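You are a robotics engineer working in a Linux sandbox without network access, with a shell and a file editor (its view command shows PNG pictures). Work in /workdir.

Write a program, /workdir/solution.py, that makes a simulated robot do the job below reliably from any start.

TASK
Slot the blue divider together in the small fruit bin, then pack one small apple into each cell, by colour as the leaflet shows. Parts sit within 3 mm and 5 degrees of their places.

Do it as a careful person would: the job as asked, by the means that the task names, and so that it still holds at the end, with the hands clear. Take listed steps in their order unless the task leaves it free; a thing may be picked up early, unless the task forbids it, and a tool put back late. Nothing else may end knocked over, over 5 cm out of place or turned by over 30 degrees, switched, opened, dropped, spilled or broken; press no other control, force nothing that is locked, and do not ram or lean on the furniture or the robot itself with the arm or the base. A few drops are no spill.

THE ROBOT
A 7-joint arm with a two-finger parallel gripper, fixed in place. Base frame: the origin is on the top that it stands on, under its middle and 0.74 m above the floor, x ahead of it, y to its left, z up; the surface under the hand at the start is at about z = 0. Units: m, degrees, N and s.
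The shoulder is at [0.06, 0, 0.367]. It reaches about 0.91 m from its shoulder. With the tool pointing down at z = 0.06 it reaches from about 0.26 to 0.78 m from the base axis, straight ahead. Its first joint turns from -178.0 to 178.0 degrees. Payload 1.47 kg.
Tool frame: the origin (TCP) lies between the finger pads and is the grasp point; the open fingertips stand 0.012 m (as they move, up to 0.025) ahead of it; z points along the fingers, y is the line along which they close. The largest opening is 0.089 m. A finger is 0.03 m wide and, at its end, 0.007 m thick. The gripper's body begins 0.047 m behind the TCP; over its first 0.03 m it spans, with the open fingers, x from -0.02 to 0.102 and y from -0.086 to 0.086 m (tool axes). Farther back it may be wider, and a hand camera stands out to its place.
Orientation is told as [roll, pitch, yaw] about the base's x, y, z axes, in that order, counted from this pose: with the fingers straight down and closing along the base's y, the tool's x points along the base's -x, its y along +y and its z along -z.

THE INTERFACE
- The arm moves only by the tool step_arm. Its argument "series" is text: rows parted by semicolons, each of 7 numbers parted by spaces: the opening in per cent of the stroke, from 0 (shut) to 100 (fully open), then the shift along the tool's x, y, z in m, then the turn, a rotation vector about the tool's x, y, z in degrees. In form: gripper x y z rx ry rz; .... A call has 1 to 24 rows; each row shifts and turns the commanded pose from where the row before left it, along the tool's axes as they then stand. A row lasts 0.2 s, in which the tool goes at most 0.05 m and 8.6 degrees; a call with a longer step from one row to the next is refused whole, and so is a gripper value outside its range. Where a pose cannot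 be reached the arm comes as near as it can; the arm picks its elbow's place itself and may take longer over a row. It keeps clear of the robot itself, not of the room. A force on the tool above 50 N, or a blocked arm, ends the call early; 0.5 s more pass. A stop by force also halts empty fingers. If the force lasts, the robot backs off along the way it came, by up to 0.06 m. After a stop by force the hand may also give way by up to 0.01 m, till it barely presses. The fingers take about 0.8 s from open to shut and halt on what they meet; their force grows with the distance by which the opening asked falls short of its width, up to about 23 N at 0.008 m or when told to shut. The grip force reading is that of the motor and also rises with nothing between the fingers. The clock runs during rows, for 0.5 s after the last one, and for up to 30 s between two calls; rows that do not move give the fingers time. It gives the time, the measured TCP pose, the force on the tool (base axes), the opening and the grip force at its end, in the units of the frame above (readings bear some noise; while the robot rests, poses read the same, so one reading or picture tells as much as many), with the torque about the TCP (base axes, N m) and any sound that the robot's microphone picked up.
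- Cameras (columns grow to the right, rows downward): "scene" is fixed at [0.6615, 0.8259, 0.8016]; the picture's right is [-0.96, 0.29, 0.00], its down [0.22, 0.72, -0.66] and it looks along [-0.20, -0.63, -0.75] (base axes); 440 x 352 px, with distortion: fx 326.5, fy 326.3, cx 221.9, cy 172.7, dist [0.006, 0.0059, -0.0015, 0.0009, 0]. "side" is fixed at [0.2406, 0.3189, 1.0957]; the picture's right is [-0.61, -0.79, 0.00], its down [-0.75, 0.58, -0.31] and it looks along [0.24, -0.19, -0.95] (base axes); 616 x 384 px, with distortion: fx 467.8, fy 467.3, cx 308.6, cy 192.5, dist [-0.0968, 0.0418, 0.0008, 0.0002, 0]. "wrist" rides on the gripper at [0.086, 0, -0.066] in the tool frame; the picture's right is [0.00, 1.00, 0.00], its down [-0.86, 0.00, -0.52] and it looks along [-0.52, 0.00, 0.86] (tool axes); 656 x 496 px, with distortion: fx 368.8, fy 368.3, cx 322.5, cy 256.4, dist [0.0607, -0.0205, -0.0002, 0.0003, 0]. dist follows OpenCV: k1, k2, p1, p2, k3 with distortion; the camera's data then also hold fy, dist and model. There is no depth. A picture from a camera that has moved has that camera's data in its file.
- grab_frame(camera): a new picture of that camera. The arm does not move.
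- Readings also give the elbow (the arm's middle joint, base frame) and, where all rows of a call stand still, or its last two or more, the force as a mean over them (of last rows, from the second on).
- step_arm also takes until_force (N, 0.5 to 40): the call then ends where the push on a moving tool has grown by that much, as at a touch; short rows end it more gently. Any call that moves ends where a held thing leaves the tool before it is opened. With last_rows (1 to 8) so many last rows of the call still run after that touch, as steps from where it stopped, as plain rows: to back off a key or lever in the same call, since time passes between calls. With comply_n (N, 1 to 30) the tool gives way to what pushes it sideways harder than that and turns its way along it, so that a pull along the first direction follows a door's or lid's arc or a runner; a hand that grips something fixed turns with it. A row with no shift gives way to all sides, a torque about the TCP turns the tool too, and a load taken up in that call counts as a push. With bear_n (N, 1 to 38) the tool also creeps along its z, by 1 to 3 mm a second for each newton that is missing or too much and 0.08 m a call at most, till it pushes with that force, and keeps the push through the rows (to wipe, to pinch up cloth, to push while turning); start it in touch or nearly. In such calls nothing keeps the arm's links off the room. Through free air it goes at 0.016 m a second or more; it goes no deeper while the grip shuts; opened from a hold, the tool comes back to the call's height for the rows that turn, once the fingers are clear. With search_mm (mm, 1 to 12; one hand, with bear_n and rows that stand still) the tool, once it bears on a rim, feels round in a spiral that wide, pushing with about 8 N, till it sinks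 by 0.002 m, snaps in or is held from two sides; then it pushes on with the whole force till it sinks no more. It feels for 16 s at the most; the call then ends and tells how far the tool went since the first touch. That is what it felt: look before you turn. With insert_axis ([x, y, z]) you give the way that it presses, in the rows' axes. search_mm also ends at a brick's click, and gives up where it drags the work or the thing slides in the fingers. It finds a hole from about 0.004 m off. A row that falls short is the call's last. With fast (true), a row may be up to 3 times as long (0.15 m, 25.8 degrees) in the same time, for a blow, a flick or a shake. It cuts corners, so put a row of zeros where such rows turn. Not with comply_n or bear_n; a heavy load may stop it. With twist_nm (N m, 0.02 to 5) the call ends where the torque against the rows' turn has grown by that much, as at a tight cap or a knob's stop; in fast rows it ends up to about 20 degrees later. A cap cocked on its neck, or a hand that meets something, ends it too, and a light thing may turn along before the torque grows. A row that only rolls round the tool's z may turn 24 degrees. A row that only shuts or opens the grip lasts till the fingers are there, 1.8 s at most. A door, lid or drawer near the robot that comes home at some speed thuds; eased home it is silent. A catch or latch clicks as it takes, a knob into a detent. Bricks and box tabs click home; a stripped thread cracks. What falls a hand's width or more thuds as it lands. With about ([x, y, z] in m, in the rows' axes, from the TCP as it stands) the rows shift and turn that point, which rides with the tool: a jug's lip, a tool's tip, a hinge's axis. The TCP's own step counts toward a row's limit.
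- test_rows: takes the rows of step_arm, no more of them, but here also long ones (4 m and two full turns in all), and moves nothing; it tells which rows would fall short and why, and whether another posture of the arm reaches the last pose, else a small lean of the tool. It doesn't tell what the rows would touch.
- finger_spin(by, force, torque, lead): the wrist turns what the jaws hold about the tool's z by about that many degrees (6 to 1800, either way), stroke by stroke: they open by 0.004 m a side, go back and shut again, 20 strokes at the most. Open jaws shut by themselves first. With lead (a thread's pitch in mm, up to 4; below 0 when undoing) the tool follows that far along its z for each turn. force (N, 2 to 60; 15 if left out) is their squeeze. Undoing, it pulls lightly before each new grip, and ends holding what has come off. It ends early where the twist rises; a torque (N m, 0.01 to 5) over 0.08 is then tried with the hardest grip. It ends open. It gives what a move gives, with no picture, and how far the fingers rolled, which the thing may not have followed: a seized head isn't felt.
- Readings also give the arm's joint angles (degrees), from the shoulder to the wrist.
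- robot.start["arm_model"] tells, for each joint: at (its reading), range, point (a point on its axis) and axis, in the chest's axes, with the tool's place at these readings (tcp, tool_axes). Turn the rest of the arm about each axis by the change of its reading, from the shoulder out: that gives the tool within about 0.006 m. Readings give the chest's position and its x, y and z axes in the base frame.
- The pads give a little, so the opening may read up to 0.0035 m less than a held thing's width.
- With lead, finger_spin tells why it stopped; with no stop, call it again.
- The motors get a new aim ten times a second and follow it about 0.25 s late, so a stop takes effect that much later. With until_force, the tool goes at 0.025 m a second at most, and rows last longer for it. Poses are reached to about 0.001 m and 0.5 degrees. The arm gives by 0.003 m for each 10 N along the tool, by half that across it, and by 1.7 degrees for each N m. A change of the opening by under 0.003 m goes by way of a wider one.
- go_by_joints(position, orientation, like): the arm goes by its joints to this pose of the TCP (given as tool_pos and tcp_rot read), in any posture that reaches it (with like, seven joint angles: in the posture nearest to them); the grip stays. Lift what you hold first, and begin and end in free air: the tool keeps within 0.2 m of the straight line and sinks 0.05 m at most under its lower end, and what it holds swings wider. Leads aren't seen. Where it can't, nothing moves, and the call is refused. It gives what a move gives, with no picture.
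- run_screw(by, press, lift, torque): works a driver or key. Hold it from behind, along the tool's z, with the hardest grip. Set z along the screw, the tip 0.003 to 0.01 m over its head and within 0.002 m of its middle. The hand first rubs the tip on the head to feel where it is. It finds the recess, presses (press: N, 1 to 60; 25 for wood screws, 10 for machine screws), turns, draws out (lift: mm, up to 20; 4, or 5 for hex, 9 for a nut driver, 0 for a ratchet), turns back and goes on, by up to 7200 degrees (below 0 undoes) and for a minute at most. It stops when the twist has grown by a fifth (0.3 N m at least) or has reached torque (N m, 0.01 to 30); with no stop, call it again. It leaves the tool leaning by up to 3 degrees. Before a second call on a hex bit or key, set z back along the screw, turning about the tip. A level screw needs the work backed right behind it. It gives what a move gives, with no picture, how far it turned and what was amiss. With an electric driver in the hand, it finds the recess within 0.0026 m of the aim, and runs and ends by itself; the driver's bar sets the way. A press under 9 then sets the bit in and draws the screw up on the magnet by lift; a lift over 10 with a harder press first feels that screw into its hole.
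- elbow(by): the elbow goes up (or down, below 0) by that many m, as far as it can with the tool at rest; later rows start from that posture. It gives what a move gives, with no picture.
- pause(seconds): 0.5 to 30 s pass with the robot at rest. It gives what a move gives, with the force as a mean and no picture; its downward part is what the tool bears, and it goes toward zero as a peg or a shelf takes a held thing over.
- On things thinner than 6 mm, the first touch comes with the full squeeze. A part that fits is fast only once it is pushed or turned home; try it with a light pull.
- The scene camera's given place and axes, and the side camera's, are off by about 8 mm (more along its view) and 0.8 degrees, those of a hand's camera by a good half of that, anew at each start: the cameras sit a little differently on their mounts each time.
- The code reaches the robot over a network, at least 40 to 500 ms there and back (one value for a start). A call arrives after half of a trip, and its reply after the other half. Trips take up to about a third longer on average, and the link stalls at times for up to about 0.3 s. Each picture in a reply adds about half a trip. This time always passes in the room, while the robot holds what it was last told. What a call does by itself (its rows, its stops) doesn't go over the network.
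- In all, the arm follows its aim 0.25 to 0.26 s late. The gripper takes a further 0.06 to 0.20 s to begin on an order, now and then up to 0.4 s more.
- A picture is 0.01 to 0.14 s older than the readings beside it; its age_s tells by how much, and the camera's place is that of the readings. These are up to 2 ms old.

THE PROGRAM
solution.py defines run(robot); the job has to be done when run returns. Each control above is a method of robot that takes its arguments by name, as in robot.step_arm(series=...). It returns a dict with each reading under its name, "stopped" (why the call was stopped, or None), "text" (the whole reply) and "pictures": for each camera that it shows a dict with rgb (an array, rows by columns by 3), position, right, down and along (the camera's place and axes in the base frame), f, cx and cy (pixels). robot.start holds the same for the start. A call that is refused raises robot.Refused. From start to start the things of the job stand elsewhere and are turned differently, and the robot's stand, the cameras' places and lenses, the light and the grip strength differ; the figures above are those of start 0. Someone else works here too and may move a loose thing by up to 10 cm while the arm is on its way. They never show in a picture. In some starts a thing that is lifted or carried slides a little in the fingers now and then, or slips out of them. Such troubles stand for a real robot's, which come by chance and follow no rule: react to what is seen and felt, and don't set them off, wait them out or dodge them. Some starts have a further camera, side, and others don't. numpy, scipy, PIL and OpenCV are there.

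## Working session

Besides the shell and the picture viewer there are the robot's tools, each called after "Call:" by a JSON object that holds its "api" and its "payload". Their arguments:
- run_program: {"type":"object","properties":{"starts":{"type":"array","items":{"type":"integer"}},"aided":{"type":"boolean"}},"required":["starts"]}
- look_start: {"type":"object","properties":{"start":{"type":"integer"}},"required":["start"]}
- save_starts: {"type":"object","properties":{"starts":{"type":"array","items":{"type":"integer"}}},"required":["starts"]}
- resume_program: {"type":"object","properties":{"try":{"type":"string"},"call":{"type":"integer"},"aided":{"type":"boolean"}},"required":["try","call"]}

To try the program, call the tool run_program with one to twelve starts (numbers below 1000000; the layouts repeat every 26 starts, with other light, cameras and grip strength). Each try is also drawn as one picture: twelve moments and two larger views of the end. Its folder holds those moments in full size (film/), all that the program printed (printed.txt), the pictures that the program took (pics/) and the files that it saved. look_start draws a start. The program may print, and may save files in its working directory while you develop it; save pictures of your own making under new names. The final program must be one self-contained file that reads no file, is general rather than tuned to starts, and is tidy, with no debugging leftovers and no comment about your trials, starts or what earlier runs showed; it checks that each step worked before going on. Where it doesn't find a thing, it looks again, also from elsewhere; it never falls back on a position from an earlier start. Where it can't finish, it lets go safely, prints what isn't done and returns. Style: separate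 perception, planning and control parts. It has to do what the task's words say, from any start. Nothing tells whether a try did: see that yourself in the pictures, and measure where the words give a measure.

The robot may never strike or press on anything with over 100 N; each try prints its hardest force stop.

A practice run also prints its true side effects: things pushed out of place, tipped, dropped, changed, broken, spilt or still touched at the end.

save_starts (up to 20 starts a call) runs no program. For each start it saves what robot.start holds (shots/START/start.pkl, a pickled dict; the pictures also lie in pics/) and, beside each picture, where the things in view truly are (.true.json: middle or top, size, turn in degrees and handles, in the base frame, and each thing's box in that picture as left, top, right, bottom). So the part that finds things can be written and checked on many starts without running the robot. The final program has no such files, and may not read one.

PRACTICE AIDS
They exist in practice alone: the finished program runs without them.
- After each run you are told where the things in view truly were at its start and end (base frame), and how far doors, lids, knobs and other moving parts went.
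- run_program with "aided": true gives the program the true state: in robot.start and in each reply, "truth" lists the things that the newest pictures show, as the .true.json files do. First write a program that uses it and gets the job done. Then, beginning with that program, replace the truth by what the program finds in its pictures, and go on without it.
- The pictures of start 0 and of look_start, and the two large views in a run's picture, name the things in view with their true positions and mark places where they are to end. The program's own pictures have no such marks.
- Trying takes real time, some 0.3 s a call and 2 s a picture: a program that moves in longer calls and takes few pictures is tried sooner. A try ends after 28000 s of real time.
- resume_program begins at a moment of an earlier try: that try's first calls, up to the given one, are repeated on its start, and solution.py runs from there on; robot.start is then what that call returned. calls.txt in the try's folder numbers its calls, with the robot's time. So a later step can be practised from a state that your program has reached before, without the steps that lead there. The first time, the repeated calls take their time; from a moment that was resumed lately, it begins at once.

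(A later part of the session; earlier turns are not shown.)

```bash
cd /workdir && ls && wc -l src/* && cat src/00_head.py src/10_see.py
```

```text
__pycache__
dev
mk.sh
mont.py
pics
runs
shots
solution.py
src
start0
truth.py
  140 src/00_head.py
  481 src/10_see.py
  287 src/20_plan.py
   72 src/30_move.py
  153 src/40_job.py
   44 src/90_dev.py
 1177 total
"""Slot the divider together in the fruit bin and pack the apples as the leaflet shows.

The parts of this file: shapes of the things, perception, planning, control, the job.
Units are metres, degrees and newtons; places are in the base frame unless told otherwise.
"""
import itertools
from collections import namedtuple

import cv2
import numpy as np
from scipy.ndimage import map_coordinates
from scipy.optimize import least_squares, minimize
from scipy.spatial.transform import Rotation

# ======================================================================================
# Shapes of the things
# ======================================================================================

# The bin's frame: origin under its middle, x along its long sides.
BIN_OUTER = np.array([0.1438, 0.1288])    # half sizes of the rim
BIN_INNER = np.array([0.1322, 0.1172])
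BIN_RIM = 0.055
BIN_FLOOR = 0.005
GROOVE_X, GROOVE_Y = 0.044, 0.039         # the grooves' distances from the middle
CELL_PITCH = np.array([0.0884, 0.0784])

# A strip's frame: origin in its middle, x along it, z up.
STRIP_LENGTH = {"long": 0.262, "short": 0.232}
STRIP_HEIGHT = 0.040
STRIP_THICKNESS = 0.003
STRIP_CHAMFER = (0.003, 0.005)
RACK_FLOOR = 0.010

APPLE_RADIUS = 0.027
APPLE_MIDDLE = 0.0255                     # height of an apple's middle over what it rests on
TRAY_FLOOR = 0.004
APPLE_COLOURS = ("red", "yellow", "green")

# The leaflet's frame: origin in the middle of its foot, x to the reader's right, y away from
# the reader. Places on its sheet are (to the right, up the sheet).
LEAFLET_WIDTH, LEAFLET_SHEET, LEAFLET_DEPTH, LEAFLET_LEAN = 0.420, 0.297, 0.193, 27.0
PANEL_COLUMNS = (-0.152, -0.051, 0.051, 0.152)
PANEL_ROWS = (0.183, 0.058)
PLAN_PANEL = np.array([0.152, 0.060])     # the "from above" picture, and its half sizes
PLAN_HALF = np.array([0.0455, 0.0408])
STEP_ICONS = ((0.184, 0.251), (-0.120, 0.120), (-0.018, 0.120))   # the apple steps' parts

LOW_THINGS = 0.060                        # all but the leaflet and the robot end below this

UP = np.array([0.0, 0.0, 1.0])
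TOOL_DOWN = np.diag([-1.0, 1.0, -1.0])


class Unfinished(Exception):
    """A step that the job depends on could not be done."""


class Pose(namedtuple("Pose", "p R")):
    """A frame: its origin, and its axes as columns."""

    def apply(self, points):
        return np.asarray(points, float) @ self.R.T + self.p

    def local(self, points):
        return (np.asarray(points, float) - self.p) @ self.R

    def __matmul__(self, other):
        return Pose(self.apply(other.p), self.R @ other.R)

    def inverse(self):
        return Pose(-self.p @ self.R, self.R.T)

    def shifted(self, by):
        return Pose(self.p + by, self.R)

    def at_height(self, z):
        return self.shifted((z - self.p[2]) * UP)

    @property
    def heading(self):
        return np.degrees(np.arctan2(self.R[1, 0], self.R[0, 0]))


def turn(axis, degrees):
    return Rotation.from_euler(axis, degrees, degrees=True).as_matrix()


def turn_by(vector):
    return Rotation.from_rotvec(vector, degrees=True).as_matrix()


def turn_between(a, b):
    """The rotation vector, in a's axes, that takes the axes a to b."""
    return Rotation.from_matrix(a.T @ b).as_rotvec(degrees=True)


def upright(x, y, z, heading):
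    return Pose(np.array([x, y, z], float), turn("z", heading))


def unit(v):
    return v / np.linalg.norm(v, axis=-1, keepdims=True)


def wrap(degrees):
    return (degrees + 180.0) % 360.0 - 180.0


def grid(*axes):
    return np.array(list(itertools.product(*axes)), float)


def bin_corners():
    rim = grid(BIN_OUTER[0] * np.array([-1, 1]), BIN_OUTER[1] * np.array([-1, 1]), [BIN_RIM])
    return np.vstack([rim, rim * [0.98, 0.98, 0.0]])


def strip_corners(kind):
    x, z, (dx, dz) = STRIP_LENGTH[kind] / 2, STRIP_HEIGHT / 2, STRIP_CHAMFER
    faces = [-STRIP_THICKNESS / 2, STRIP_THICKNESS / 2]
    return np.vstack([grid([-x, x], faces, [dz - z, z - dz]), grid([dx - x, x - dx], faces, [-z, z])])


def on_sheet(places):
    """Places on the leaflet's sheet as points in the leaflet's frame."""
    lean = np.radians(LEAFLET_LEAN)
    return np.asarray(places, float) @ np.array([[1, 0, 0], [0, np.sin(lean), np.cos(lean)]])


Slot = namedtuple("Slot", "kind pose")    # where a strip belongs, in the bin's frame
SLOTS = ([Slot("long", upright(0, y, BIN_FLOOR + STRIP_HEIGHT / 2, 0)) for y in (-GROOVE_Y, GROOVE_Y)]
         + [Slot("short", upright(x, 0, BIN_FLOOR + STRIP_HEIGHT / 2, 90)) for x in (-GROOVE_X, GROOVE_X)])
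CELLS = list(itertools.product((-1, 0, 1), repeat=2))


def cell_middle(cell):
    """Where the middle of a cell's apple belongs, in the bin's frame."""
    return np.append(CELL_PITCH * cell, BIN_FLOOR + APPLE_MIDDLE)


# ======================================================================================
# Perception
# ======================================================================================

Strip = namedtuple("Strip", "kind pose")
Apple = namedtuple("Apple", "colour middle outline")   # outline: level offsets from the middle


def colour_mask(rgb, colour):
    r, g, b = np.moveaxis(np.asarray(rgb, np.float32) + 1.0, -1, 0)
    if colour == "orange":
        return (g > 0.40 * r) & (g < 0.77 * r + 25 * (r > 250)) & (b < 0.62 * g) & (b < 0.45 * r) & (r > 60)
    if colour == "red":
        return (g < 0.52 * r) & (b > 0.62 * g) & (b < 0.6 * r) & (r > 45)
    if colour == "yellow":
        return (g > 0.75 * r + 22 * (r > 250)) & (g < 1.12 * r) & (b < 0.57 * g) & (r > 75)
    if colour == "green":
        return (g > 1.12 * r) & (b < 0.6 * g) & (g > 55)
    if colour == "blue":
        return (b > 1.9 * r) & (b > 1.45 * g) & (b > 40)
    if colour == "purple":
        return (b > 1.35 * g) & (r > 1.03 * g) & (b > 1.1 * r) & (b < 1.9 * r)
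    raise ValueError(colour)


class View:
    """A picture with its camera. A mount is the camera's error: a shift and a turn in its axes."""

    def __init__(self, picture, mount=None):
        self.rgb = np.asarray(picture["rgb"], np.float32)
        self.smooth = cv2.GaussianBlur(self.rgb, (0, 0), 0.8)
        self.size = np.array(self.rgb.shape[1::-1])
        self.focal = np.array([picture["f"], picture.get("fy", picture["f"])], float)
        self.centre = np.array([picture["cx"], picture["cy"]], float)
        self.distortion = np.array(picture.get("dist", np.zeros(5)), float)
        axes = np.column_stack([picture["right"], picture["down"], picture["along"]])
        self.told = Pose(np.array(picture["position"], float), Rotation.from_matrix(axes).as_matrix())
        self.set_mount(np.zeros(6) if mount is None else mount)
        self._masks = {}

    def set_mount(self, mount):
        self.camera = self.told @ Pose(mount[:3], turn_by(mount[3:]))

    def mask(self, colour):
        if colour not in self._masks:
            self._masks[colour] = colour_mask(self.smooth, colour)
        return self._masks[colour]

    def project(self, points):
        seen = self.camera.local(points)
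        x, y = np.moveaxis(np.clip(seen[..., :2] / np.maximum(seen[..., 2:], 1e-4), -1.5, 1.5), -1, 0)
        k1, k2, p1, p2, k3 = self.distortion
        rr = x * x + y * y
        gain = 1 + rr * (k1 + rr * (k2 + rr * k3))
        bent = [x * gain + 2 * p1 * x * y + p2 * (rr + 2 * x * x),
                y * gain + 2 * p2 * x * y + p1 * (rr + 2 * y * y)]
        return np.stack(bent, -1) * self.focal + self.centre

    def rays(self, pixels):
        flat = (np.asarray(pixels, float).reshape(-1, 1, 2) - self.centre) / self.focal
        straight = cv2.undistortPoints(flat, np.eye(3), self.distortion)[:, 0]
        return unit(np.column_stack([straight, np.ones(len(straight))])) @ self.camera.R.T

    def on_level(self, pixels, z):
        """Where the pixels' rays meet the height z; far away for rays that never do."""
        rays = self.rays(pixels)
        return self.camera.p + rays * ((z - self.camera.p[2]) / np.minimum(rays[:, 2:], -1e-3))

    def inside(self, pixels, margin=0):
        return ((pixels >= margin) & (pixels <= self.size - 1 - margin)).all(-1)

    def pixels_per_metre(self, point):
        return self.focal[0] / max(self.camera.local(point)[2], 1e-3)

    def share(self, colour, points):
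        """The share of the points in view that show the colour; None if most are out of view."""
        pixels = self.project(points)
        seen = self.inside(pixels)
        return float(sample(self.mask(colour), pixels[seen]).mean()) if seen.mean() > 0.5 else None


def sample(image, pixels):
    return map_coordinates(np.asarray(image, np.float32), [pixels[..., 1], pixels[..., 0]],
                           order=1, mode="nearest")


def blobs(mask, least_area):
    """The pixels of each connected patch of the mask, largest first."""
    _, labels, stats, _ = cv2.connectedComponentsWithStats(mask.astype(np.uint8))
    areas = stats[1:, cv2.CC_STAT_AREA]
    return [np.argwhere(labels == i + 1)[:, ::-1].astype(float)
            for i in np.argsort(-areas) if areas[i] >= least_area]


def find_edges(view, channel, pixels, normals, reach, least_step):
    """Where the channel falls most steeply along each normal, and whether that is a clear edge."""
    offsets = np.arange(-reach - 1, reach + 1.01, 0.25)
    lines = pixels[:, None] + offsets[None, :, None] * normals[:, None]
    profile = sample(channel, lines)
    fall = profile[:, :-8] - profile[:, 8:]
    best = fall.argmax(1)
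    rows = np.arange(len(best))
    near = np.abs(np.arange(fall.shape[1]) - best[:, None]) <= 6
    weight = np.maximum(fall - 0.6 * fall[rows, best][:, None], 0) * near + 1e-9
    offset = (weight * offsets[4:-4]).sum(1) / weight.sum(1)
    clear = (view.inside(lines, 1).all(1) & (fall[rows, best] > least_step)
             & (best > 0) & (best < fall.shape[1] - 1))
    return pixels + offset[:, None] * normals, clear


class Outline:
    """The convex outline of a patch of pixels, to be compared with that of a convex shape."""

    DIRECTIONS = np.column_stack([np.cos(np.arange(72) * np.pi / 36), np.sin(np.arange(72) * np.pi / 36)])

    def __init__(self, view, pixels, grow=0.5):
        self.view = view
        extent = pixels @ self.DIRECTIONS.T
        self.known = view.inside(pixels[extent.argmax(0)], 2)
        self.extent = extent.max(0) + grow

    def errors(self, corners):
        """By how many pixels the shape reaches past the patch, in each direction."""
        over = (self.view.project(corners) @ self.DIRECTIONS.T).max(0) - self.extent
        return np.where(self.known, over, np.minimum(over, 0))


# ---- the bin -------------------------------------------------------------------------

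def spot_bin(view):
    """The bin's rough pose from its orange outline, or None."""
    mask = cv2.morphologyEx(view.mask("orange").astype(np.uint8), cv2.MORPH_OPEN, np.ones((3, 3)))
    divider = view.mask("blue") | view.mask("red") | view.mask("yellow") | view.mask("green")
    filled = cv2.morphologyEx(mask, cv2.MORPH_CLOSE, np.ones((15, 15))).astype(bool)
    best = None
    for pixels in blobs(mask.astype(bool) | (filled & divider), 600)[:2]:
        outline = Outline(view, pixels)
        middle = view.on_level(pixels.mean(0), BIN_RIM)[0]
        scale = view.pixels_per_metre(middle)
        for heading in range(0, 180, 30):
            fit = least_squares(
                lambda v: outline.errors(upright(v[0], v[1], 0, v[2]).apply(bin_corners())) / scale,
                [middle[0], middle[1], heading], loss="cauchy", f_scale=0.004, x_scale=[0.01, 0.01, 5])
            if np.median(np.abs(fit.fun)) < 0.012 and (best is None or fit.cost < best.cost):
                best = fit
    return None if best is None else upright(best.x[0], best.x[1], 0, best.x[2])


def align_on_bin(view, bin_pose):
    """The mount of a fixed camera that puts the bin, whose pose is known, where the view shows it."""
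    seen = spot_bin(view)
    if seen is None:
        return np.zeros(6)
    options = [upright(seen.p[0], seen.p[1], 0, seen.heading + half_turn) for half_turn in (0, 180)]
    seen = min(options, key=lambda pose: abs(wrap(pose.heading - bin_pose.heading)))
    pixels = view.project(seen.apply(bin_corners()))

    def errors(mount):
        view.set_mount(mount)
        off = view.project(bin_pose.apply(bin_corners())) - pixels
        return np.append(off.ravel() / 2, mount / ([0.01] * 3 + [0.8] * 3))

    return least_squares(errors, np.zeros(6), x_scale=[0.01] * 3 + [0.8] * 3).x


def rim_edges(view, pose, reach):
    """The rim's edges that face the camera cleanly, found near where the pose puts them.

    Gives the points in the bin's frame, the axis that each one's edge fixes, the pixels found,
    the edges' normals in the picture, and how many points were looked for.
    """
    eye = pose.local(view.camera.p)
    r, g, b = np.moveaxis(view.rgb, -1, 0)
    kinds = [(BIN_OUTER, r - b, 0.0, 25)] + ([(BIN_INNER, -g, 0.03, 15)] if reach <= 4 else [])
    found, sought = [], 0
    for (half, channel, inset, step), axis, side in itertools.product(kinds, (0, 1), (-1, 1)):
        if side * eye[axis] > half[axis] - inset:
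            continue
        points = np.full((40, 3), BIN_RIM)
        points[:, axis] = side * half[axis]
        points[:, 1 - axis] = np.linspace(-0.9, 0.9, 40) * half[1 - axis]
        pixels = view.project(pose.apply(points))
        along = unit(view.project(pose.apply(points + 0.001 * np.eye(3)[1 - axis])) - pixels + 1e-9)
        outward = view.project(pose.apply(points + 0.001 * side * np.eye(3)[axis])) - pixels
        normals = unit(outward - (outward * along).sum(1, keepdims=True) * along + 1e-9)
        edges, clear = find_edges(view, channel, pixels, normals, reach, step)
        clear &= sample(view.mask("orange"), edges - 2.5 * normals) > 0.5
        sought += (view.inside(pixels, 8) & (sample(view.smooth.max(-1), pixels) > 70)).sum()
        found.append((points[clear], np.full(clear.sum(), axis), edges[clear], normals[clear]))
    return [np.concatenate(part) for part in zip(*found)] + [sought]


def rim_errors(view, pose, edges):
    points, _, pixels, normals, _ = edges
    return ((view.project(pose.apply(points)) - pixels) * normals).sum(1)


def rim_is_matched(view, pose, edges):
    good = np.abs(rim_errors(view, pose, edges)) < 1.0
    return good.sum() > 0.55 * edges[4] and min((good & (edges[1] == axis)).sum() for axis in (0, 1)) >= 12


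def fit_bin(view, guess):
    """The bin's exact pose from a guess that is a few millimetres off at most, or None."""
    v = np.array([guess.p[0], guess.p[1], guess.heading])

    def pose_of(v):
        return upright(v[0], v[1], guess.p[2], v[2])

    for reach in (12, 6, 3, 3):
        edges = rim_edges(view, pose_of(v), reach)
        start = v
        v = least_squares(lambda v: np.append(rim_errors(view, pose_of(v), edges), (v - start) / [0.01, 0.01, 4]),
                          v, loss="cauchy", f_scale=reach / 6, x_scale=[0.001, 0.001, 0.4]).x
    return pose_of(v) if rim_is_matched(view, pose_of(v), edges) else None


def calibrate_on_bin(views, guess):
    """The bin's pose and the hand camera's mount from several views of the bin, or None."""
    v = np.array([guess.p[0], guess.p[1], 0.0, guess.heading, 0, 0, 0, 0, 0, 0])
    spread = np.array([1, 1, 0.002, 100] + [0.005] * 3 + [0.6] * 3)
    prior = v.copy()

    def mounted(v):
        for view in views:
            view.set_mount(v[4:])
        return upright(*v[:4])

    def errors(v):
        pose = mounted(v)
        return np.concatenate([rim_errors(view, pose, e) for view, e in zip(views, edges)] + [(v - prior) / spread])

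    for reach in (24, 14, 8, 3, 3):
        pose = mounted(v)
        edges = [rim_edges(view, pose, reach) for view in views]
        v = least_squares(errors, v, loss="cauchy", f_scale=reach / 6,
                          x_scale=[0.001] * 3 + [0.3] + [0.001] * 3 + [0.2] * 3).x
    pose = mounted(v)
    if all(rim_is_matched(view, pose, e) for view, e in zip(views, edges)):
        return pose, v[4:]
    return None


# ---- the leaflet ---------------------------------------------------------------------

def saturation(rgb):
    return 1 - (rgb.min(-1) + 8) / (rgb.max(-1) + 8)


def sheet_samples():
    """Places on the leaflet that are printed in colour, and places that are blank."""
    printed = np.vstack([(x, y) + grid([-0.022, 0, 0.022], [-0.012, 0.012])
                         for x in PANEL_COLUMNS for y in PANEL_ROWS])
    blank = np.vstack([grid([-0.204, 0.204], np.linspace(0.02, 0.28, 8)),
                       grid(np.linspace(-0.19, 0.19, 12), [0.006, 0.136, 0.228]),
                       grid(np.linspace(0.08, 0.19, 4), [0.28]), grid([-0.101, 0, 0.101], [0.15, 0.215])])
    return on_sheet(printed), on_sheet(blank)


def leaflet_scores(view, places):
    """How much each (x, y, heading) looks like the leaflet: colour in the panels, paper between."""
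    printed, blank = sheet_samples()
    colourful = np.clip((saturation(view.smooth) - 0.18) / 0.2, 0, 1)
    paper = (1 - colourful) * (view.smooth.max(-1) > 70)
    c, s = np.cos(np.radians(places[:, 2:])), np.sin(np.radians(places[:, 2:]))
    score = 1.0
    for points, image in ((printed, colourful), (blank, paper)):
        x, y, z = points.T
        world = np.stack([places[:, :1] + c * x - s * y, places[:, 1:2] + s * x + c * y, z + 0 * c], -1)
        pixels = view.project(world)
        score = score * np.where(view.inside(pixels), sample(image, pixels), 0.4).mean(1)
    return score


def spot_leaflet(view, around, reach):
    """The leaflet's pose within reach of a point, facing the robot's side, or None."""
    steps = np.arange(-reach, reach + 0.001, 0.025)
    places = grid(around[0] + steps, around[1] + steps, np.arange(-180, 180, 10))
    facing = wrap(places[:, 2] + 90 - np.degrees(np.arctan2(places[:, 1], places[:, 0])))
    places = places[(np.abs(facing) < 70) & (np.hypot(places[:, 0], places[:, 1]) > 0.3)]
    scores = np.concatenate([leaflet_scores(view, part) for part in np.array_split(places, 20)])
    scale = np.array([0.01, 0.01, 3.0])
    fits = [minimize(lambda v: -leaflet_scores(view, (v * scale)[None])[0], place / scale, method="Nelder-Mead",
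                     options={"initial_simplex": place / scale + np.vstack([np.zeros(3), np.eye(3)]), "xatol": 0.02})
            for place in places[np.argsort(-scores)[:6]]]
    best = min(fits, key=lambda fit: fit.fun)
    x, y, heading = best.x * scale
    return upright(x, y, 0, heading) if -best.fun > 0.5 else None


def sheet_colour(view, leaflet, place, radius):
    """The apple colour that is printed at a place on the leaflet, or None."""
    points = leaflet.apply(on_sheet(place + radius * grid(*[np.linspace(-0.7, 0.7, 5)] * 2)))
    shares = {colour: view.share(colour, points) or 0.0 for colour in APPLE_COLOURS}
    colour = max(shares, key=shares.get)
    return colour if shares[colour] > 0.4 else None


def read_leaflet(view, leaflet):
    """The colour for each (column, row) of the "from above" picture, and the order of colours."""
    step = 0.001
    xs, ys = np.arange(-0.06, 0.06, step), np.arange(-0.055, 0.055, step)
    pixels = view.project(leaflet.apply(on_sheet(PLAN_PANEL + grid(xs, ys))))
    printed = (sample(saturation(view.smooth), pixels) > 0.4).reshape(len(xs), len(ys))
    size = tuple(np.round(2 * PLAN_HALF[::-1] / step).astype(int))
    fill = cv2.boxFilter(printed.astype(np.float32), -1, size, borderType=cv2.BORDER_CONSTANT)
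    if fill.max() < 0.8:
        return None
    i, j = np.argwhere(fill > fill.max() - 0.005).mean(0)
    middle = PLAN_PANEL + [xs[0] + i * step, ys[0] + j * step]
    pitch = CELL_PITCH * PLAN_HALF / BIN_OUTER
    plan = {cell: sheet_colour(view, leaflet, middle + pitch * cell, 0.005) for cell in CELLS}
    if None in plan.values():
        return None
    icons = [sheet_colour(view, leaflet, np.array(place), 0.007) for place in STEP_ICONS]
    order = list(dict.fromkeys([colour for colour in icons if colour] + list(APPLE_COLOURS)))
    return plan, order


# ---- the strips ----------------------------------------------------------------------

def spot_colour(view, colour, z, keep):
    """The middle of the largest gathering of a colour at the height z among the points kept."""
    pixels = np.argwhere(view.mask(colour))[:, ::-1]
    pixels = pixels[::max(1, len(pixels) // 1500)]
    if len(pixels) < 20:
        return None
    points = view.on_level(pixels, z)
    points = points[keep(points)]
    if len(points) < 20:
        return None
    near = np.linalg.norm(points[:, None] - points[None], axis=-1) < 0.16
    return points[near[near.sum(1).argmax()]].mean(0)


def blue_outline(view, pixels):
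    """A blue patch's outline, its border found to a part of a pixel."""
    patch = np.zeros(view.rgb.shape[:2], np.uint8)
    patch[pixels[:, 1].astype(int), pixels[:, 0].astype(int)] = 1
    border = np.vstack(cv2.findContours(patch, cv2.RETR_EXTERNAL, cv2.CHAIN_APPROX_NONE)[0])[:, 0].astype(float)
    soft = cv2.GaussianBlur(patch.astype(np.float32), (0, 0), 1.5)
    normals = -unit(np.column_stack([sample(np.gradient(soft, axis=a), border) for a in (1, 0)]) + 1e-9)
    edges, clear = find_edges(view, view.rgb[..., 2] - view.rgb[..., 0], border, normals, 2.5, 20)
    return Outline(view, np.where(clear[:, None], edges, border), grow=0.0)


def find_standing_strips(view, floor):
    """The strips that stand apart on their edges at the height floor."""
    strips = []
    for pixels in blobs(view.mask("blue"), 300):
        points = view.on_level(pixels[::3], floor + 0.75 * STRIP_HEIGHT)
        along = np.linalg.svd(points - points.mean(0), full_matrices=False)[2][0]
        if not 0.17 < np.ptp(points @ along) < 0.33 or not view.inside(pixels, 2).all():
            continue
        outline = blue_outline(view, pixels)
        middle = points.mean(0)
        scale = view.pixels_per_metre(middle)

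        def pose_of(v):
            return (upright(v[0], v[1], floor, v[2]) @ Pose(np.zeros(3), turn("x", v[3]))
                    @ upright(0, 0, STRIP_HEIGHT / 2, 0))

        def errors(v, kind):
            return np.append(outline.errors(pose_of(v).apply(strip_corners(kind))) / scale, v[3] * 3e-5)

        heading = np.degrees(np.arctan2(along[1], along[0]))
        fits = [(least_squares(errors, [middle[0], middle[1], heading, lean], args=(kind,), loss="soft_l1",
                               f_scale=0.0005, x_scale=[0.001, 0.001, 0.5, 2]), kind)
                for kind in STRIP_LENGTH for lean in (-6, 6)]
        fit, kind = min(fits, key=lambda pair: pair[0].cost)
        if np.abs(fit.fun).max() < 0.003 and abs(fit.x[3]) < 25:
            strips.append(Strip(kind, pose_of(fit.x)))
    return strips


def slot_is_filled(view, bin_pose, slot):
    """Whether a strip's top edge shows all along the slot."""
    half = STRIP_LENGTH[slot.kind] / 2 - 0.006
    pose = bin_pose @ slot.pose
    shares = [view.share("blue", pose.apply(grid(np.linspace(a, b, 20), [0], [STRIP_HEIGHT / 2])))
              for a, b in ((-half, -0.06), (-0.03, 0.03), (0.06, half))]
    return all(share is not None and share > 0.7 for share in shares)


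# ---- the apples ----------------------------------------------------------------------

def chroma(rgb):
    logs = np.log(rgb + 12.0)
    return np.stack([logs[..., 0] - logs[..., 1], logs[..., 1] - logs[..., 2]], -1)


def cone(axis, half_angle, count=72):
    """Rays round an axis, and for each the way outward."""
    first = unit(np.cross(axis, [0.3, 0.9, 0.1]))
    angles = np.linspace(0, 2 * np.pi, count, endpoint=False)[:, None]
    outward = np.cos(angles) * first + np.sin(angles) * np.cross(axis, first)
    return np.cos(half_angle) * axis + np.sin(half_angle) * outward, outward


def fit_ball(view, colour, middle):
    """The cone of rays that grazes an apple near middle: axis, half angle and rays; or None."""
    eye = view.camera.p
    axis = unit(middle - eye)
    half_angle = np.arcsin(min(APPLE_RADIUS / np.linalg.norm(middle - eye), 0.9))
    core = view.project(eye + np.vstack([cone(axis, half_angle * f, 24)[0] for f in (0.4, 0.6, 0.75)]))
    core = core[view.inside(core) & (sample(view.mask(colour), core) > 0.5)]
    if len(core) < 20:
        return None
    tones = chroma(view.smooth)
    own = np.median([sample(tones[..., k], core) for k in (0, 1)], axis=1)
    likeness = -np.minimum(np.linalg.norm((tones - own) * [1.5, 1.0], axis=-1), 0.7)
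    for share in (0.35, 0.15, 0.1):
        rays, outward = cone(axis, half_angle)
        pixels = view.project(eye + rays)
        normals = unit(view.project(eye + rays + 0.002 * outward) - pixels + 1e-9)
        reach = max(2.0, round(share * half_angle * view.focal[0]))
        edges, clear = find_edges(view, likeness, pixels, normals, reach, 0.05)
        clear &= sample(view.mask(colour), edges - normals * max(2.0, 0.04 * half_angle * view.focal[0])) > 0.5
        if clear.sum() < 24:
            return None
        rays = view.rays(edges[clear])
        fit = least_squares(lambda v: np.arccos(np.clip(rays @ unit(axis + v[:2] @ outward[[0, 18]]), -1, 1)) - v[2],
                            [0, 0, half_angle], loss="cauchy", f_scale=0.05 * half_angle)
        axis, half_angle = unit(axis + fit.x[:2] @ outward[[0, 18]]), fit.x[2]
    rays = rays[np.abs(fit.fun) < 0.12 * half_angle]
    return (axis, half_angle, rays) if len(rays) >= 24 else None


def measure_apple(view, colour, guess):
    """The apple of that colour near the guess, taken to be at the guess's height; or None."""
    ball = fit_ball(view, colour, guess)
    if ball is None:
        return None
    axis, half_angle, rays = ball
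    distance = (guess[2] - view.camera.p[2]) / min(axis[2], -1e-3)
    if not 0.8 < distance * np.sin(half_angle) / APPLE_RADIUS < 1.25:
        return None
    middle = view.camera.p + distance * axis
    grazed = view.camera.p + rays * distance * np.cos(half_angle)
    return Apple(colour, middle, (grazed - middle)[:, :2])


def find_apples(view, z):
    """Round patches of an apple's colour and size, taken to have their middles at the height z."""
    apples = []
    for colour in APPLE_COLOURS:
        mask = view.mask(colour).astype(np.uint8)
        solid = np.zeros_like(mask)
        contours, family = cv2.findContours(mask, cv2.RETR_CCOMP, cv2.CHAIN_APPROX_SIMPLE)
        for contour, (_, _, _, parent) in zip(contours, family[0] if contours else []):
            if parent >= 0 and cv2.contourArea(contour) < 0.15 * cv2.contourArea(contours[parent]):
                cv2.drawContours(solid, [contour], -1, 1, -1)
        depth = cv2.distanceTransform(np.pad(mask | solid, 1), cv2.DIST_L2, 5)[1:-1, 1:-1]
        peaks = np.argwhere((depth >= 3) & (depth >= cv2.dilate(depth, np.ones((7, 7)))))
        taken = []
        for row, column in sorted(peaks.tolist(), key=lambda peak: -depth[peak[0], peak[1]]):
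            guess = view.on_level([column, row], z)[0]
            radius = APPLE_RADIUS * view.pixels_per_metre(guess)
            if (np.hypot(*guess[:2]) > 1.1 or not 0.55 < depth[row, column] / radius < 1.3
                    or any(np.linalg.norm(guess - other) < 1.4 * APPLE_RADIUS for other in taken)):
                continue
            apple = measure_apple(view, colour, guess)
            if apple is not None and stands_out(view, apple):
                taken.append(apple.middle)
                apples.append(apple)
    return apples


def stands_out(view, apple):
    """Whether the apple's disc is of its colour and lies on the table, the tray or the bin."""
    eye = view.camera.p
    axis, angle = unit(apple.middle - eye), APPLE_RADIUS / np.linalg.norm(apple.middle - eye)
    disc = eye + np.vstack([cone(axis, angle * f, 24)[0] for f in (0.45, 0.75)])
    ring = view.project(eye + cone(axis, angle * 1.35, 36)[0])
    ring = ring[view.inside(ring)]
    if (view.share(apple.colour, disc) or 0.0) < 0.7 or len(ring) < 12:
        return False
    r, g, _ = np.moveaxis(view.smooth, -1, 0)
    return sample(view.mask(apple.colour), ring).mean() < 0.45 and sample(g > 0.97 * r, ring).mean() < 0.6
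```

```bash
cd /workdir && cat src/20_plan.py src/30_move.py
```

```text
# ======================================================================================
# Planning
# ======================================================================================

SHOULDER = np.array([0.06, 0.0])
OPEN = 0.089
CAMERA_PLACE = np.array([0.086, 0.0, -0.066])
TRAVEL_HEIGHT = 0.14
MARGIN = 0.012


def fingertip(opening):
    """How far the fingertips stand ahead of the TCP."""
    return float(np.interp(opening, [0.0, 0.018, 0.036, 0.062, OPEN], [0.0247, 0.0252, 0.0245, 0.0206, 0.0124]))


def tool_axes(yaw, lean=(0.0, 0.0, 0.0)):
    """The tool pointing down at a yaw, then leaned by a level rotation vector."""
    return turn_by(lean) @ turn("z", yaw) @ TOOL_DOWN


def azimuth(point):
    return np.degrees(np.arctan2(point[1] - SHOULDER[1], point[0] - SHOULDER[0]))


def to_polar(pose):
    """Azimuth, radius, height, wrist turn and the two parts of the lean, as the shoulder sees them."""
    around = azimuth(pose.p)
    axis = np.cross(-UP, pose.R[:, 2])
    lean = axis * np.degrees(np.arccos(np.clip(-pose.R[2, 2], -1, 1))) / max(np.linalg.norm(axis), 1e-9)
    yaw = Pose(pose.p, turn_by(-lean) @ pose.R @ TOOL_DOWN).heading
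    return np.array([around, np.linalg.norm(pose.p[:2] - SHOULDER), pose.p[2], wrap(180 + around - yaw),
                     *(lean @ turn("z", around))[:2]])


def from_polar(polar):
    around, radius, z, wrist, lean_x, lean_y = polar
    axes = turn("z", around)
    return Pose(np.append(SHOULDER, z) + radius * axes[:, 0], tool_axes(180 + around - wrist, axes @ [lean_x, lean_y, 0]))


def finger_boxes(opening):
    tip, half = fingertip(opening), opening / 2
    parts = [(0.015, 0.007, tip - 0.017, tip), (0.015, 0.013, tip - 0.038, tip - 0.017),
             (0.020, 0.022, -0.047, tip - 0.038)]
    return ([((-x, half, z0), (x, half + thick, z1)) for x, thick, z0, z1 in parts]
            + [((-x, -half - thick, z0), (x, -half, z1)) for x, thick, z0, z1 in parts])


def body_boxes(opening):
    span = max(0.06, opening / 2 + 0.042)
    return [((-0.020, -span, -0.085), (0.020, span, -0.047)),     # linkage
            ((-0.040, -0.065, -0.160), (0.040, 0.065, -0.075)),   # housing
            ((0.066, -0.020, -0.110), (0.115, 0.020, -0.048)),    # camera
            ((0.040, -0.010, -0.160), (0.100, 0.010, -0.090)),    # its bracket
            ((-0.075, -0.030, -0.170), (-0.040, 0.030, -0.090)),  # box on the other side
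            ((-0.050, -0.050, -0.300), (0.050, 0.050, -0.160))]   # wrist


def box_points(boxes):
    return np.vstack([grid(*[np.linspace(a, b, 2 + int((b - a) / 0.04)) for a, b in zip(*box)]) for box in boxes])


def box_distance(points, box):
    low, high = np.array(box)
    over = np.maximum(low - points, points - high)
    return np.linalg.norm(np.maximum(over, 0), axis=-1) + np.minimum(over.max(-1), 0)


class Kinematics:
    """The arm's joints for tool poses, with the elbow kept upright."""

    LOW = np.array([-170, -110, -1, 30, -150, 6, -162])
    HIGH = np.array([170, 112, 1, 176, 150, 170, 162])

    def __init__(self, start):
        model, chest = start["arm_model"], np.array(start["chest position"], float)
        self.at = np.array(model["at"], float)
        self.points = np.array(model["point"], float) + chest
        self.axes = unit(np.array(model["axis"], float))
        self.tool = Pose(np.array(model["tcp"], float) + chest, np.array(model["tool_axes"], float).T)

    def forward(self, joints):
        """For rows of joint angles: the tool's place and axes, and each joint's point and axis."""
        R, t = np.tile(np.eye(3), (len(joints), 1, 1)), np.zeros((len(joints), 3))
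        points, axes = [], []
        for i in range(7):
            points.append(R @ self.points[i] + t)
            axes.append(R @ self.axes[i])
            R = R @ turn_by((joints[:, i] - self.at[i])[:, None] * self.axes[i])
            t = points[-1] - R @ self.points[i]
        return R @ self.tool.p + t, R @ self.tool.R, np.stack(points, 1), np.stack(axes, 1)

    def solve(self, poses):
        """Joint angles for each pose, whether they reach it within range, and the joints' points."""
        p, R = np.array([pose.p for pose in poses]), np.array([pose.R for pose in poses])
        polar = np.array([to_polar(pose) for pose in poses])
        far = np.clip((polar[:, 1] - 0.3) / 0.45, 0, 1)
        zero = np.zeros(len(poses))
        joints = np.column_stack([polar[:, 0], 70 * far - 10, zero, 155 - 85 * far, zero, 45 + zero, polar[:, 3]])
        moved = [0, 1, 3, 4, 5, 6]
        for _ in range(25):
            place, axes, points, lines = self.forward(joints)
            error = np.hstack([p - place, 0.2 * Rotation.from_matrix(R @ axes.transpose(0, 2, 1)).as_rotvec()])
            J = np.concatenate([np.cross(lines, place[:, None] - points), 0.2 * lines], -1)[:, moved]
            step = np.degrees(np.linalg.solve(J @ J.transpose(0, 2, 1) + 2e-5 * np.eye(6), J @ error[..., None]))[..., 0]
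            joints[:, moved] += step * np.minimum(1, 20 / (np.abs(step).max(1, keepdims=True) + 1e-9))
        reached = (np.linalg.norm(error, axis=1) < 0.0005) & ((joints > self.LOW) & (joints < self.HIGH)).all(1)
        return joints, reached & (np.abs(polar[:, 3]) < 165), points


class Planner:
    """Chooses poses and routes that the arm reaches and that keep it off the room."""

    PEDESTAL = ((-0.135, -0.128, -0.1), (0.155, 0.220, 0.103))
    POLE = ((-0.130, 0.120, 0.0), (-0.035, 0.215, 1.2))
    COLUMN = ((-0.010, -0.080, 0.0), (0.135, 0.080, 0.44))

    def __init__(self, start):
        self.kinematics = Kinematics(start)
        self.leaflet = None
        self.leaflet_margin = 0.0

    def room_distance(self, points):
        distance = np.minimum.reduce([box_distance(points, box) for box in (self.PEDESTAL, self.POLE, self.COLUMN)])
        return np.minimum(distance, self.leaflet_distance(points))

    def leaflet_distance(self, points):
        lean = np.radians(LEAFLET_LEAN)
        top = LEAFLET_SHEET * np.cos(lean)
        if self.leaflet is None:
            return np.maximum(points[..., 2] - top, 0.45 - np.hypot(points[..., 0], points[..., 1]))
        x, y, z = np.moveaxis(self.leaflet.local(points), -1, 0)
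        sides = [np.abs(x) - LEAFLET_WIDTH / 2, z - top, y - LEAFLET_DEPTH, z * np.sin(lean) - y * np.cos(lean)]
        return np.maximum.reduce(sides) - self.leaflet_margin

    def clearance(self, poses, opening, load=None, travelling=False):
        """For each pose, how far the hand, its load and the forearm keep from things; -1 if out of reach."""
        _, reached, joints = self.kinematics.solve(poses)
        fingers, body = box_points(finger_boxes(opening)), box_points(body_boxes(opening))
        if load is not None:
            fingers = np.vstack([fingers, load])
        fingers, body = (np.array([pose.apply(part) for pose in poses]) for part in (fingers, body))
        forearm = joints[:, 4:5] + np.linspace(0, 1, 6)[:, None] * (joints[:, 3:4] - joints[:, 4:5])
        gaps = [self.room_distance(fingers), self.room_distance(body), self.leaflet_distance(forearm) - 0.06,
                forearm[..., 2] - 0.06 - LOW_THINGS, body[..., 2] - LOW_THINGS + MARGIN]
        if travelling:
            gaps.append(fingers[..., 2] - LOW_THINGS)
        return np.where(reached, np.min([gap.min(1) for gap in gaps], axis=0), -1.0)

    def route(self, start, goal, opening, load=None):
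        """Poses that lead from start to goal: round the shoulder, higher or closer in where needed."""
        ends = to_polar(start), to_polar(goal)
        needed = min(2 * MARGIN, self.clearance([start, goal], opening, load, True).clip(0.004).min() - 0.002)
        best = None
        for height, widest in sorted(itertools.product((0, 0.19, 0.25, 0.35), (1, 0.6, 0.5, 0.42, 0.35)),
                                     key=lambda way: way[0] + 1 - way[1]):
            keys = [ends[0]]
            for end in ends:
                key = end.copy()
                key[1], key[2] = np.clip(end[1], 0.3 if height else 0, widest), max(end[2], height)
                key[4:] *= end[1] <= widest
                keys.append(key)
            path = self.polar_path(keys + [ends[1]])
            gap = self.clearance(path[min(1, len(path) - 1):], opening, load, True).min()
            if gap >= needed:
                return path
            if best is None or gap > best[0]:
                best = gap, path
        if best[0] < 0:
            raise Unfinished("no clear way for the arm was found")
        return best[1]

    @staticmethod
    def polar_path(keys):
        path = []
        for a, b in zip(keys, keys[1:]):
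            d = np.abs(b - a)
            length = np.linalg.norm([np.radians(d[0]) * max(a[1], b[1]), d[1], d[2]])
            angle = np.hypot((b[0] - a[0]) - (b[3] - a[3]), np.hypot(d[4], d[5]) + np.radians(d[0]) * 40)
            count = int(np.ceil(max(length / 0.042, angle / 7.5) - 1e-6))
            path += [from_polar(a + (b - a) * k / count) for k in range(1, count + 1)]
        return path or [from_polar(keys[-1])]

    def cheapest(self, options, opening, load=None, travelling=False, margin=MARGIN):
        """Of (cost, poses, result) options, the result of the cheapest whose poses are all clear."""
        options = sorted(options, key=lambda option: option[0])
        for first in range(0, len(options), 60):
            batch = options[first:first + 60]
            gaps = self.clearance([pose for _, poses, _ in batch for pose in poses], opening, load, travelling)
            parts = np.split(gaps, np.cumsum([len(poses) for _, poses, _ in batch])[:-1])
            for part, (_, _, result) in zip(parts, batch):
                if part.min() >= margin:
                    return result
        return None

    def view_pose(self, target, distance, near, facing=UP, lean_cost=0.03, turn_cost=0.012, opening=OPEN, load=None):
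        """A pose, like near if it can be, whose camera sees the target squarely, clear of the fingers."""
        sight = np.array([-np.sin(np.radians(22)), 0.0, np.cos(np.radians(22))])
        leans = [np.zeros(3)] + [size * turn("z", way)[:, 0] for size in (11, 22, 33) for way in range(0, 360, 30)]
        wrists = np.append(np.arange(-150, 151, 30), to_polar(near)[3])
        options = []
        for wrist, lean in itertools.product(wrists, leans):
            yaw = 180 + azimuth(target) - wrist
            R = tool_axes(yaw, turn("z", yaw) @ lean)
            pose = Pose(target - R @ (CAMERA_PLACE + distance * sight), R)
            slant = np.degrees(np.arccos(np.clip(-facing @ R @ sight, -1, 1)))
            cost = (slant / 12) ** 2 + lean_cost * np.linalg.norm(lean) + turn_cost * abs(wrist - wrists[-1])
            options.append((cost, [pose], pose))
        pose = self.cheapest(options, opening, load, True, 2 * MARGIN)
        if pose is None:
            raise Unfinished("no place to look from was found")
        return pose

    def strip_grasp(self, strip, targets):
        """How to take a strip: the tool's pose, and the strip's pose in the tool once it is held.

        The tool leans along the strip to reach far, and across it only where that is not enough.
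        """
        load = strip_corners(strip.kind)
        top = strip.pose.apply([0, 0, STRIP_HEIGHT / 2])
        options = []
        for half_turn, along, across in itertools.product((0, 180), range(-36, 37, 4), range(-40, 41, 2)):
            axes = turn("z", strip.pose.heading + half_turn)
            pinch = Pose(top - STRIP_GRIP_DEPTH * UP, axes)
            hand = Pose(np.zeros(3), turn("y", along) @ TOOL_DOWN) @ Pose(-fingertip(0) * UP, np.eye(3))
            pose = pinch @ Pose(np.zeros(3), turn("x", across)) @ hand
            in_hand = hand.inverse() @ Pose((STRIP_GRIP_DEPTH - STRIP_HEIGHT / 2) * UP, np.eye(3))
            cost = 4 * abs(across) + abs(along) + 0.03 * abs(to_polar(pose)[3])
            options.append((cost, [pose, backed_off(pose), pose.shifted(0.08 * UP)], (pose, in_hand)))
        while True:
            grasp = self.cheapest(options, STRIP_OPENING)
            if grasp is None or any(self.strip_placing(grasp[1], target, load) for target in targets):
                return grasp
            options = [option for option in options if not np.allclose(option[2][1].R, grasp[1].R)]

    def strip_placing(self, in_hand, target, corners):
        """The tool's pose that puts the held strip at the target, either way round; or None."""
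        options = []
        for half_turn in (0, 180):
            pose = target @ upright(0, 0, 0, half_turn) @ in_hand.inverse()
            options.append((abs(to_polar(pose)[3]), [pose, pose.shifted(0.1 * UP)], pose))
        return self.cheapest(options, STRIP_OPENING, in_hand.apply(corners))

    def apple_grasp(self, apple, others, target):
        """How to take an apple: the tool's pose and the opening; or None.

        The fingers close across the apple's narrow side and between its neighbours if they can.
        """
        neighbours = np.array([other.middle for other in others] + [[9, 9, 9]])
        options = []
        for yaw, lean in itertools.product(range(0, 360, 10), range(-40, 41, 5)):
            R = turn("z", yaw) @ turn("y", lean) @ TOOL_DOWN
            width = np.ptp(apple.outline @ R[:2, 1])
            pose = Pose(apple.middle - APPLE_IN_HAND * R[:, 2], R)
            gap = min(box_distance(pose.local(neighbours), box).min() for box in finger_boxes(APPLE_OPENING))
            wrist = abs(to_polar(pose)[3])
            cost = 0.25 * abs(lean) + 500 * width + 0.012 * wrist + 1000 * max(0, APPLE_RADIUS + 0.008 - gap)
            options.append((cost, [pose, pose.shifted(0.09 * UP)], (pose, lean)))
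        while True:
            grasp = self.cheapest(options, APPLE_OPENING)
            if grasp is None:
                return None
            in_hand = Pose(APPLE_IN_HAND * UP, (turn("y", grasp[1]) @ TOOL_DOWN).T)
            if self.apple_placing(in_hand, target) is not None:
                return grasp[0], in_hand
            options = [option for option in options if option[2][1] != grasp[1]]

    def apple_placing(self, in_hand, target):
        """The tool's pose that puts the held apple at the target, the fingers along the cell; or None."""
        options = []
        for quarter_turn in (90, -90):
            pose = target @ upright(0, 0, 0, quarter_turn) @ in_hand.inverse()
            options.append((abs(to_polar(pose)[3]), [pose, pose.shifted(0.1 * UP)], pose))
        return (self.cheapest(options, 0.06, margin=2 * MARGIN) or self.cheapest(options, 0.06, margin=MARGIN / 2))


STRIP_GRIP_DEPTH = 0.024      # how far the fingertips reach down a strip
STRIP_OPENING = 0.034
APPLE_IN_HAND = 0.011         # how far an apple's middle is ahead of the TCP
APPLE_OPENING = 0.070


def backed_off(pose, by=0.045):
    return pose.shifted(-by * pose.R[:, 2])


# ======================================================================================
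# Control
# ======================================================================================

class Arm:
    """Moves the tool through poses, starting each move from where the tool is measured to be."""

    def __init__(self, robot):
        self.robot = robot
        self.opening = OPEN
        self.take(robot.start)

    def take(self, reply):
        self.pose = Pose(np.array(reply["tool_pos"], float), turn("xyz", reply["tcp_rot"]) @ TOOL_DOWN)
        self.width = reply["gripper_width"]
        self.force = np.array(reply["ft_force"], float)
        self.stopped = reply["stopped"]

    def follow(self, poses, **stops):
        """Runs through the poses; false if the robot stopped early."""
        for first in range(0, len(poses), 24):
            rows, last = [], self.pose if first == 0 else poses[first - 1]
            for pose in poses[first:first + 24]:
                row = [100 * min(self.opening / OPEN, 1), *last.local(pose.p), *turn_between(last.R, pose.R)]
                rows.append(" ".join("%.5f" % number for number in row))
                last = pose
            self.take(self.robot.step_arm(series=";".join(rows), **stops))
            if self.stopped:
                return False
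        return True

    def line(self, goal, step=0.04, start=None):
        """The poses of a straight move to the goal."""
        start = start or self.pose
        rotation = turn_between(start.R, goal.R)
        count = int(max(1, np.ceil(np.linalg.norm(goal.p - start.p) / step), np.ceil(np.linalg.norm(rotation) / 7.5)))
        return [Pose(start.p + (goal.p - start.p) * k / count, start.R @ turn_by(rotation * k / count))
                for k in range(1, count + 1)]

    def move(self, goal, step=0.04):
        return self.follow(self.line(goal, step) + [goal])

    def settle(self, goal):
        """Moves to the goal and corrects what is left over."""
        for _ in range(4):
            if np.linalg.norm((goal.p - self.pose.p) * [1, 1, 0.5]) < 0.0005 and \
                    np.linalg.norm(turn_between(self.pose.R, goal.R)) < 0.25:
                break
            if not self.move(goal):
                return False
        return True

    def feel_towards(self, goal, force, slow_for=0.008):
        """Goes straight towards the goal, slowly at the end; true if a touch ended the move."""
        way = goal.p - self.pose.p
        knee = goal.shifted(-unit(way) * min(slow_for, np.linalg.norm(way)))
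        return not self.follow(self.line(knee, 0.008) + self.line(goal, 0.0015, knee), until_force=force)

    def grip(self, opening):
        self.opening = opening
        return self.follow([self.pose] * 2)

    def swing_to(self, goal, joints):
        """Goes to the goal by the joints, into the posture nearest to those given."""
        angles = Rotation.from_matrix(goal.R @ TOOL_DOWN).as_euler("xyz", degrees=True)
        self.take(self.robot.go_by_joints(position=goal.p.tolist(), orientation=angles.tolist(), like=joints.tolist()))
        return not self.stopped

    def picture(self, camera):
        return self.robot.grab_frame(camera=camera)["pictures"][camera]
```

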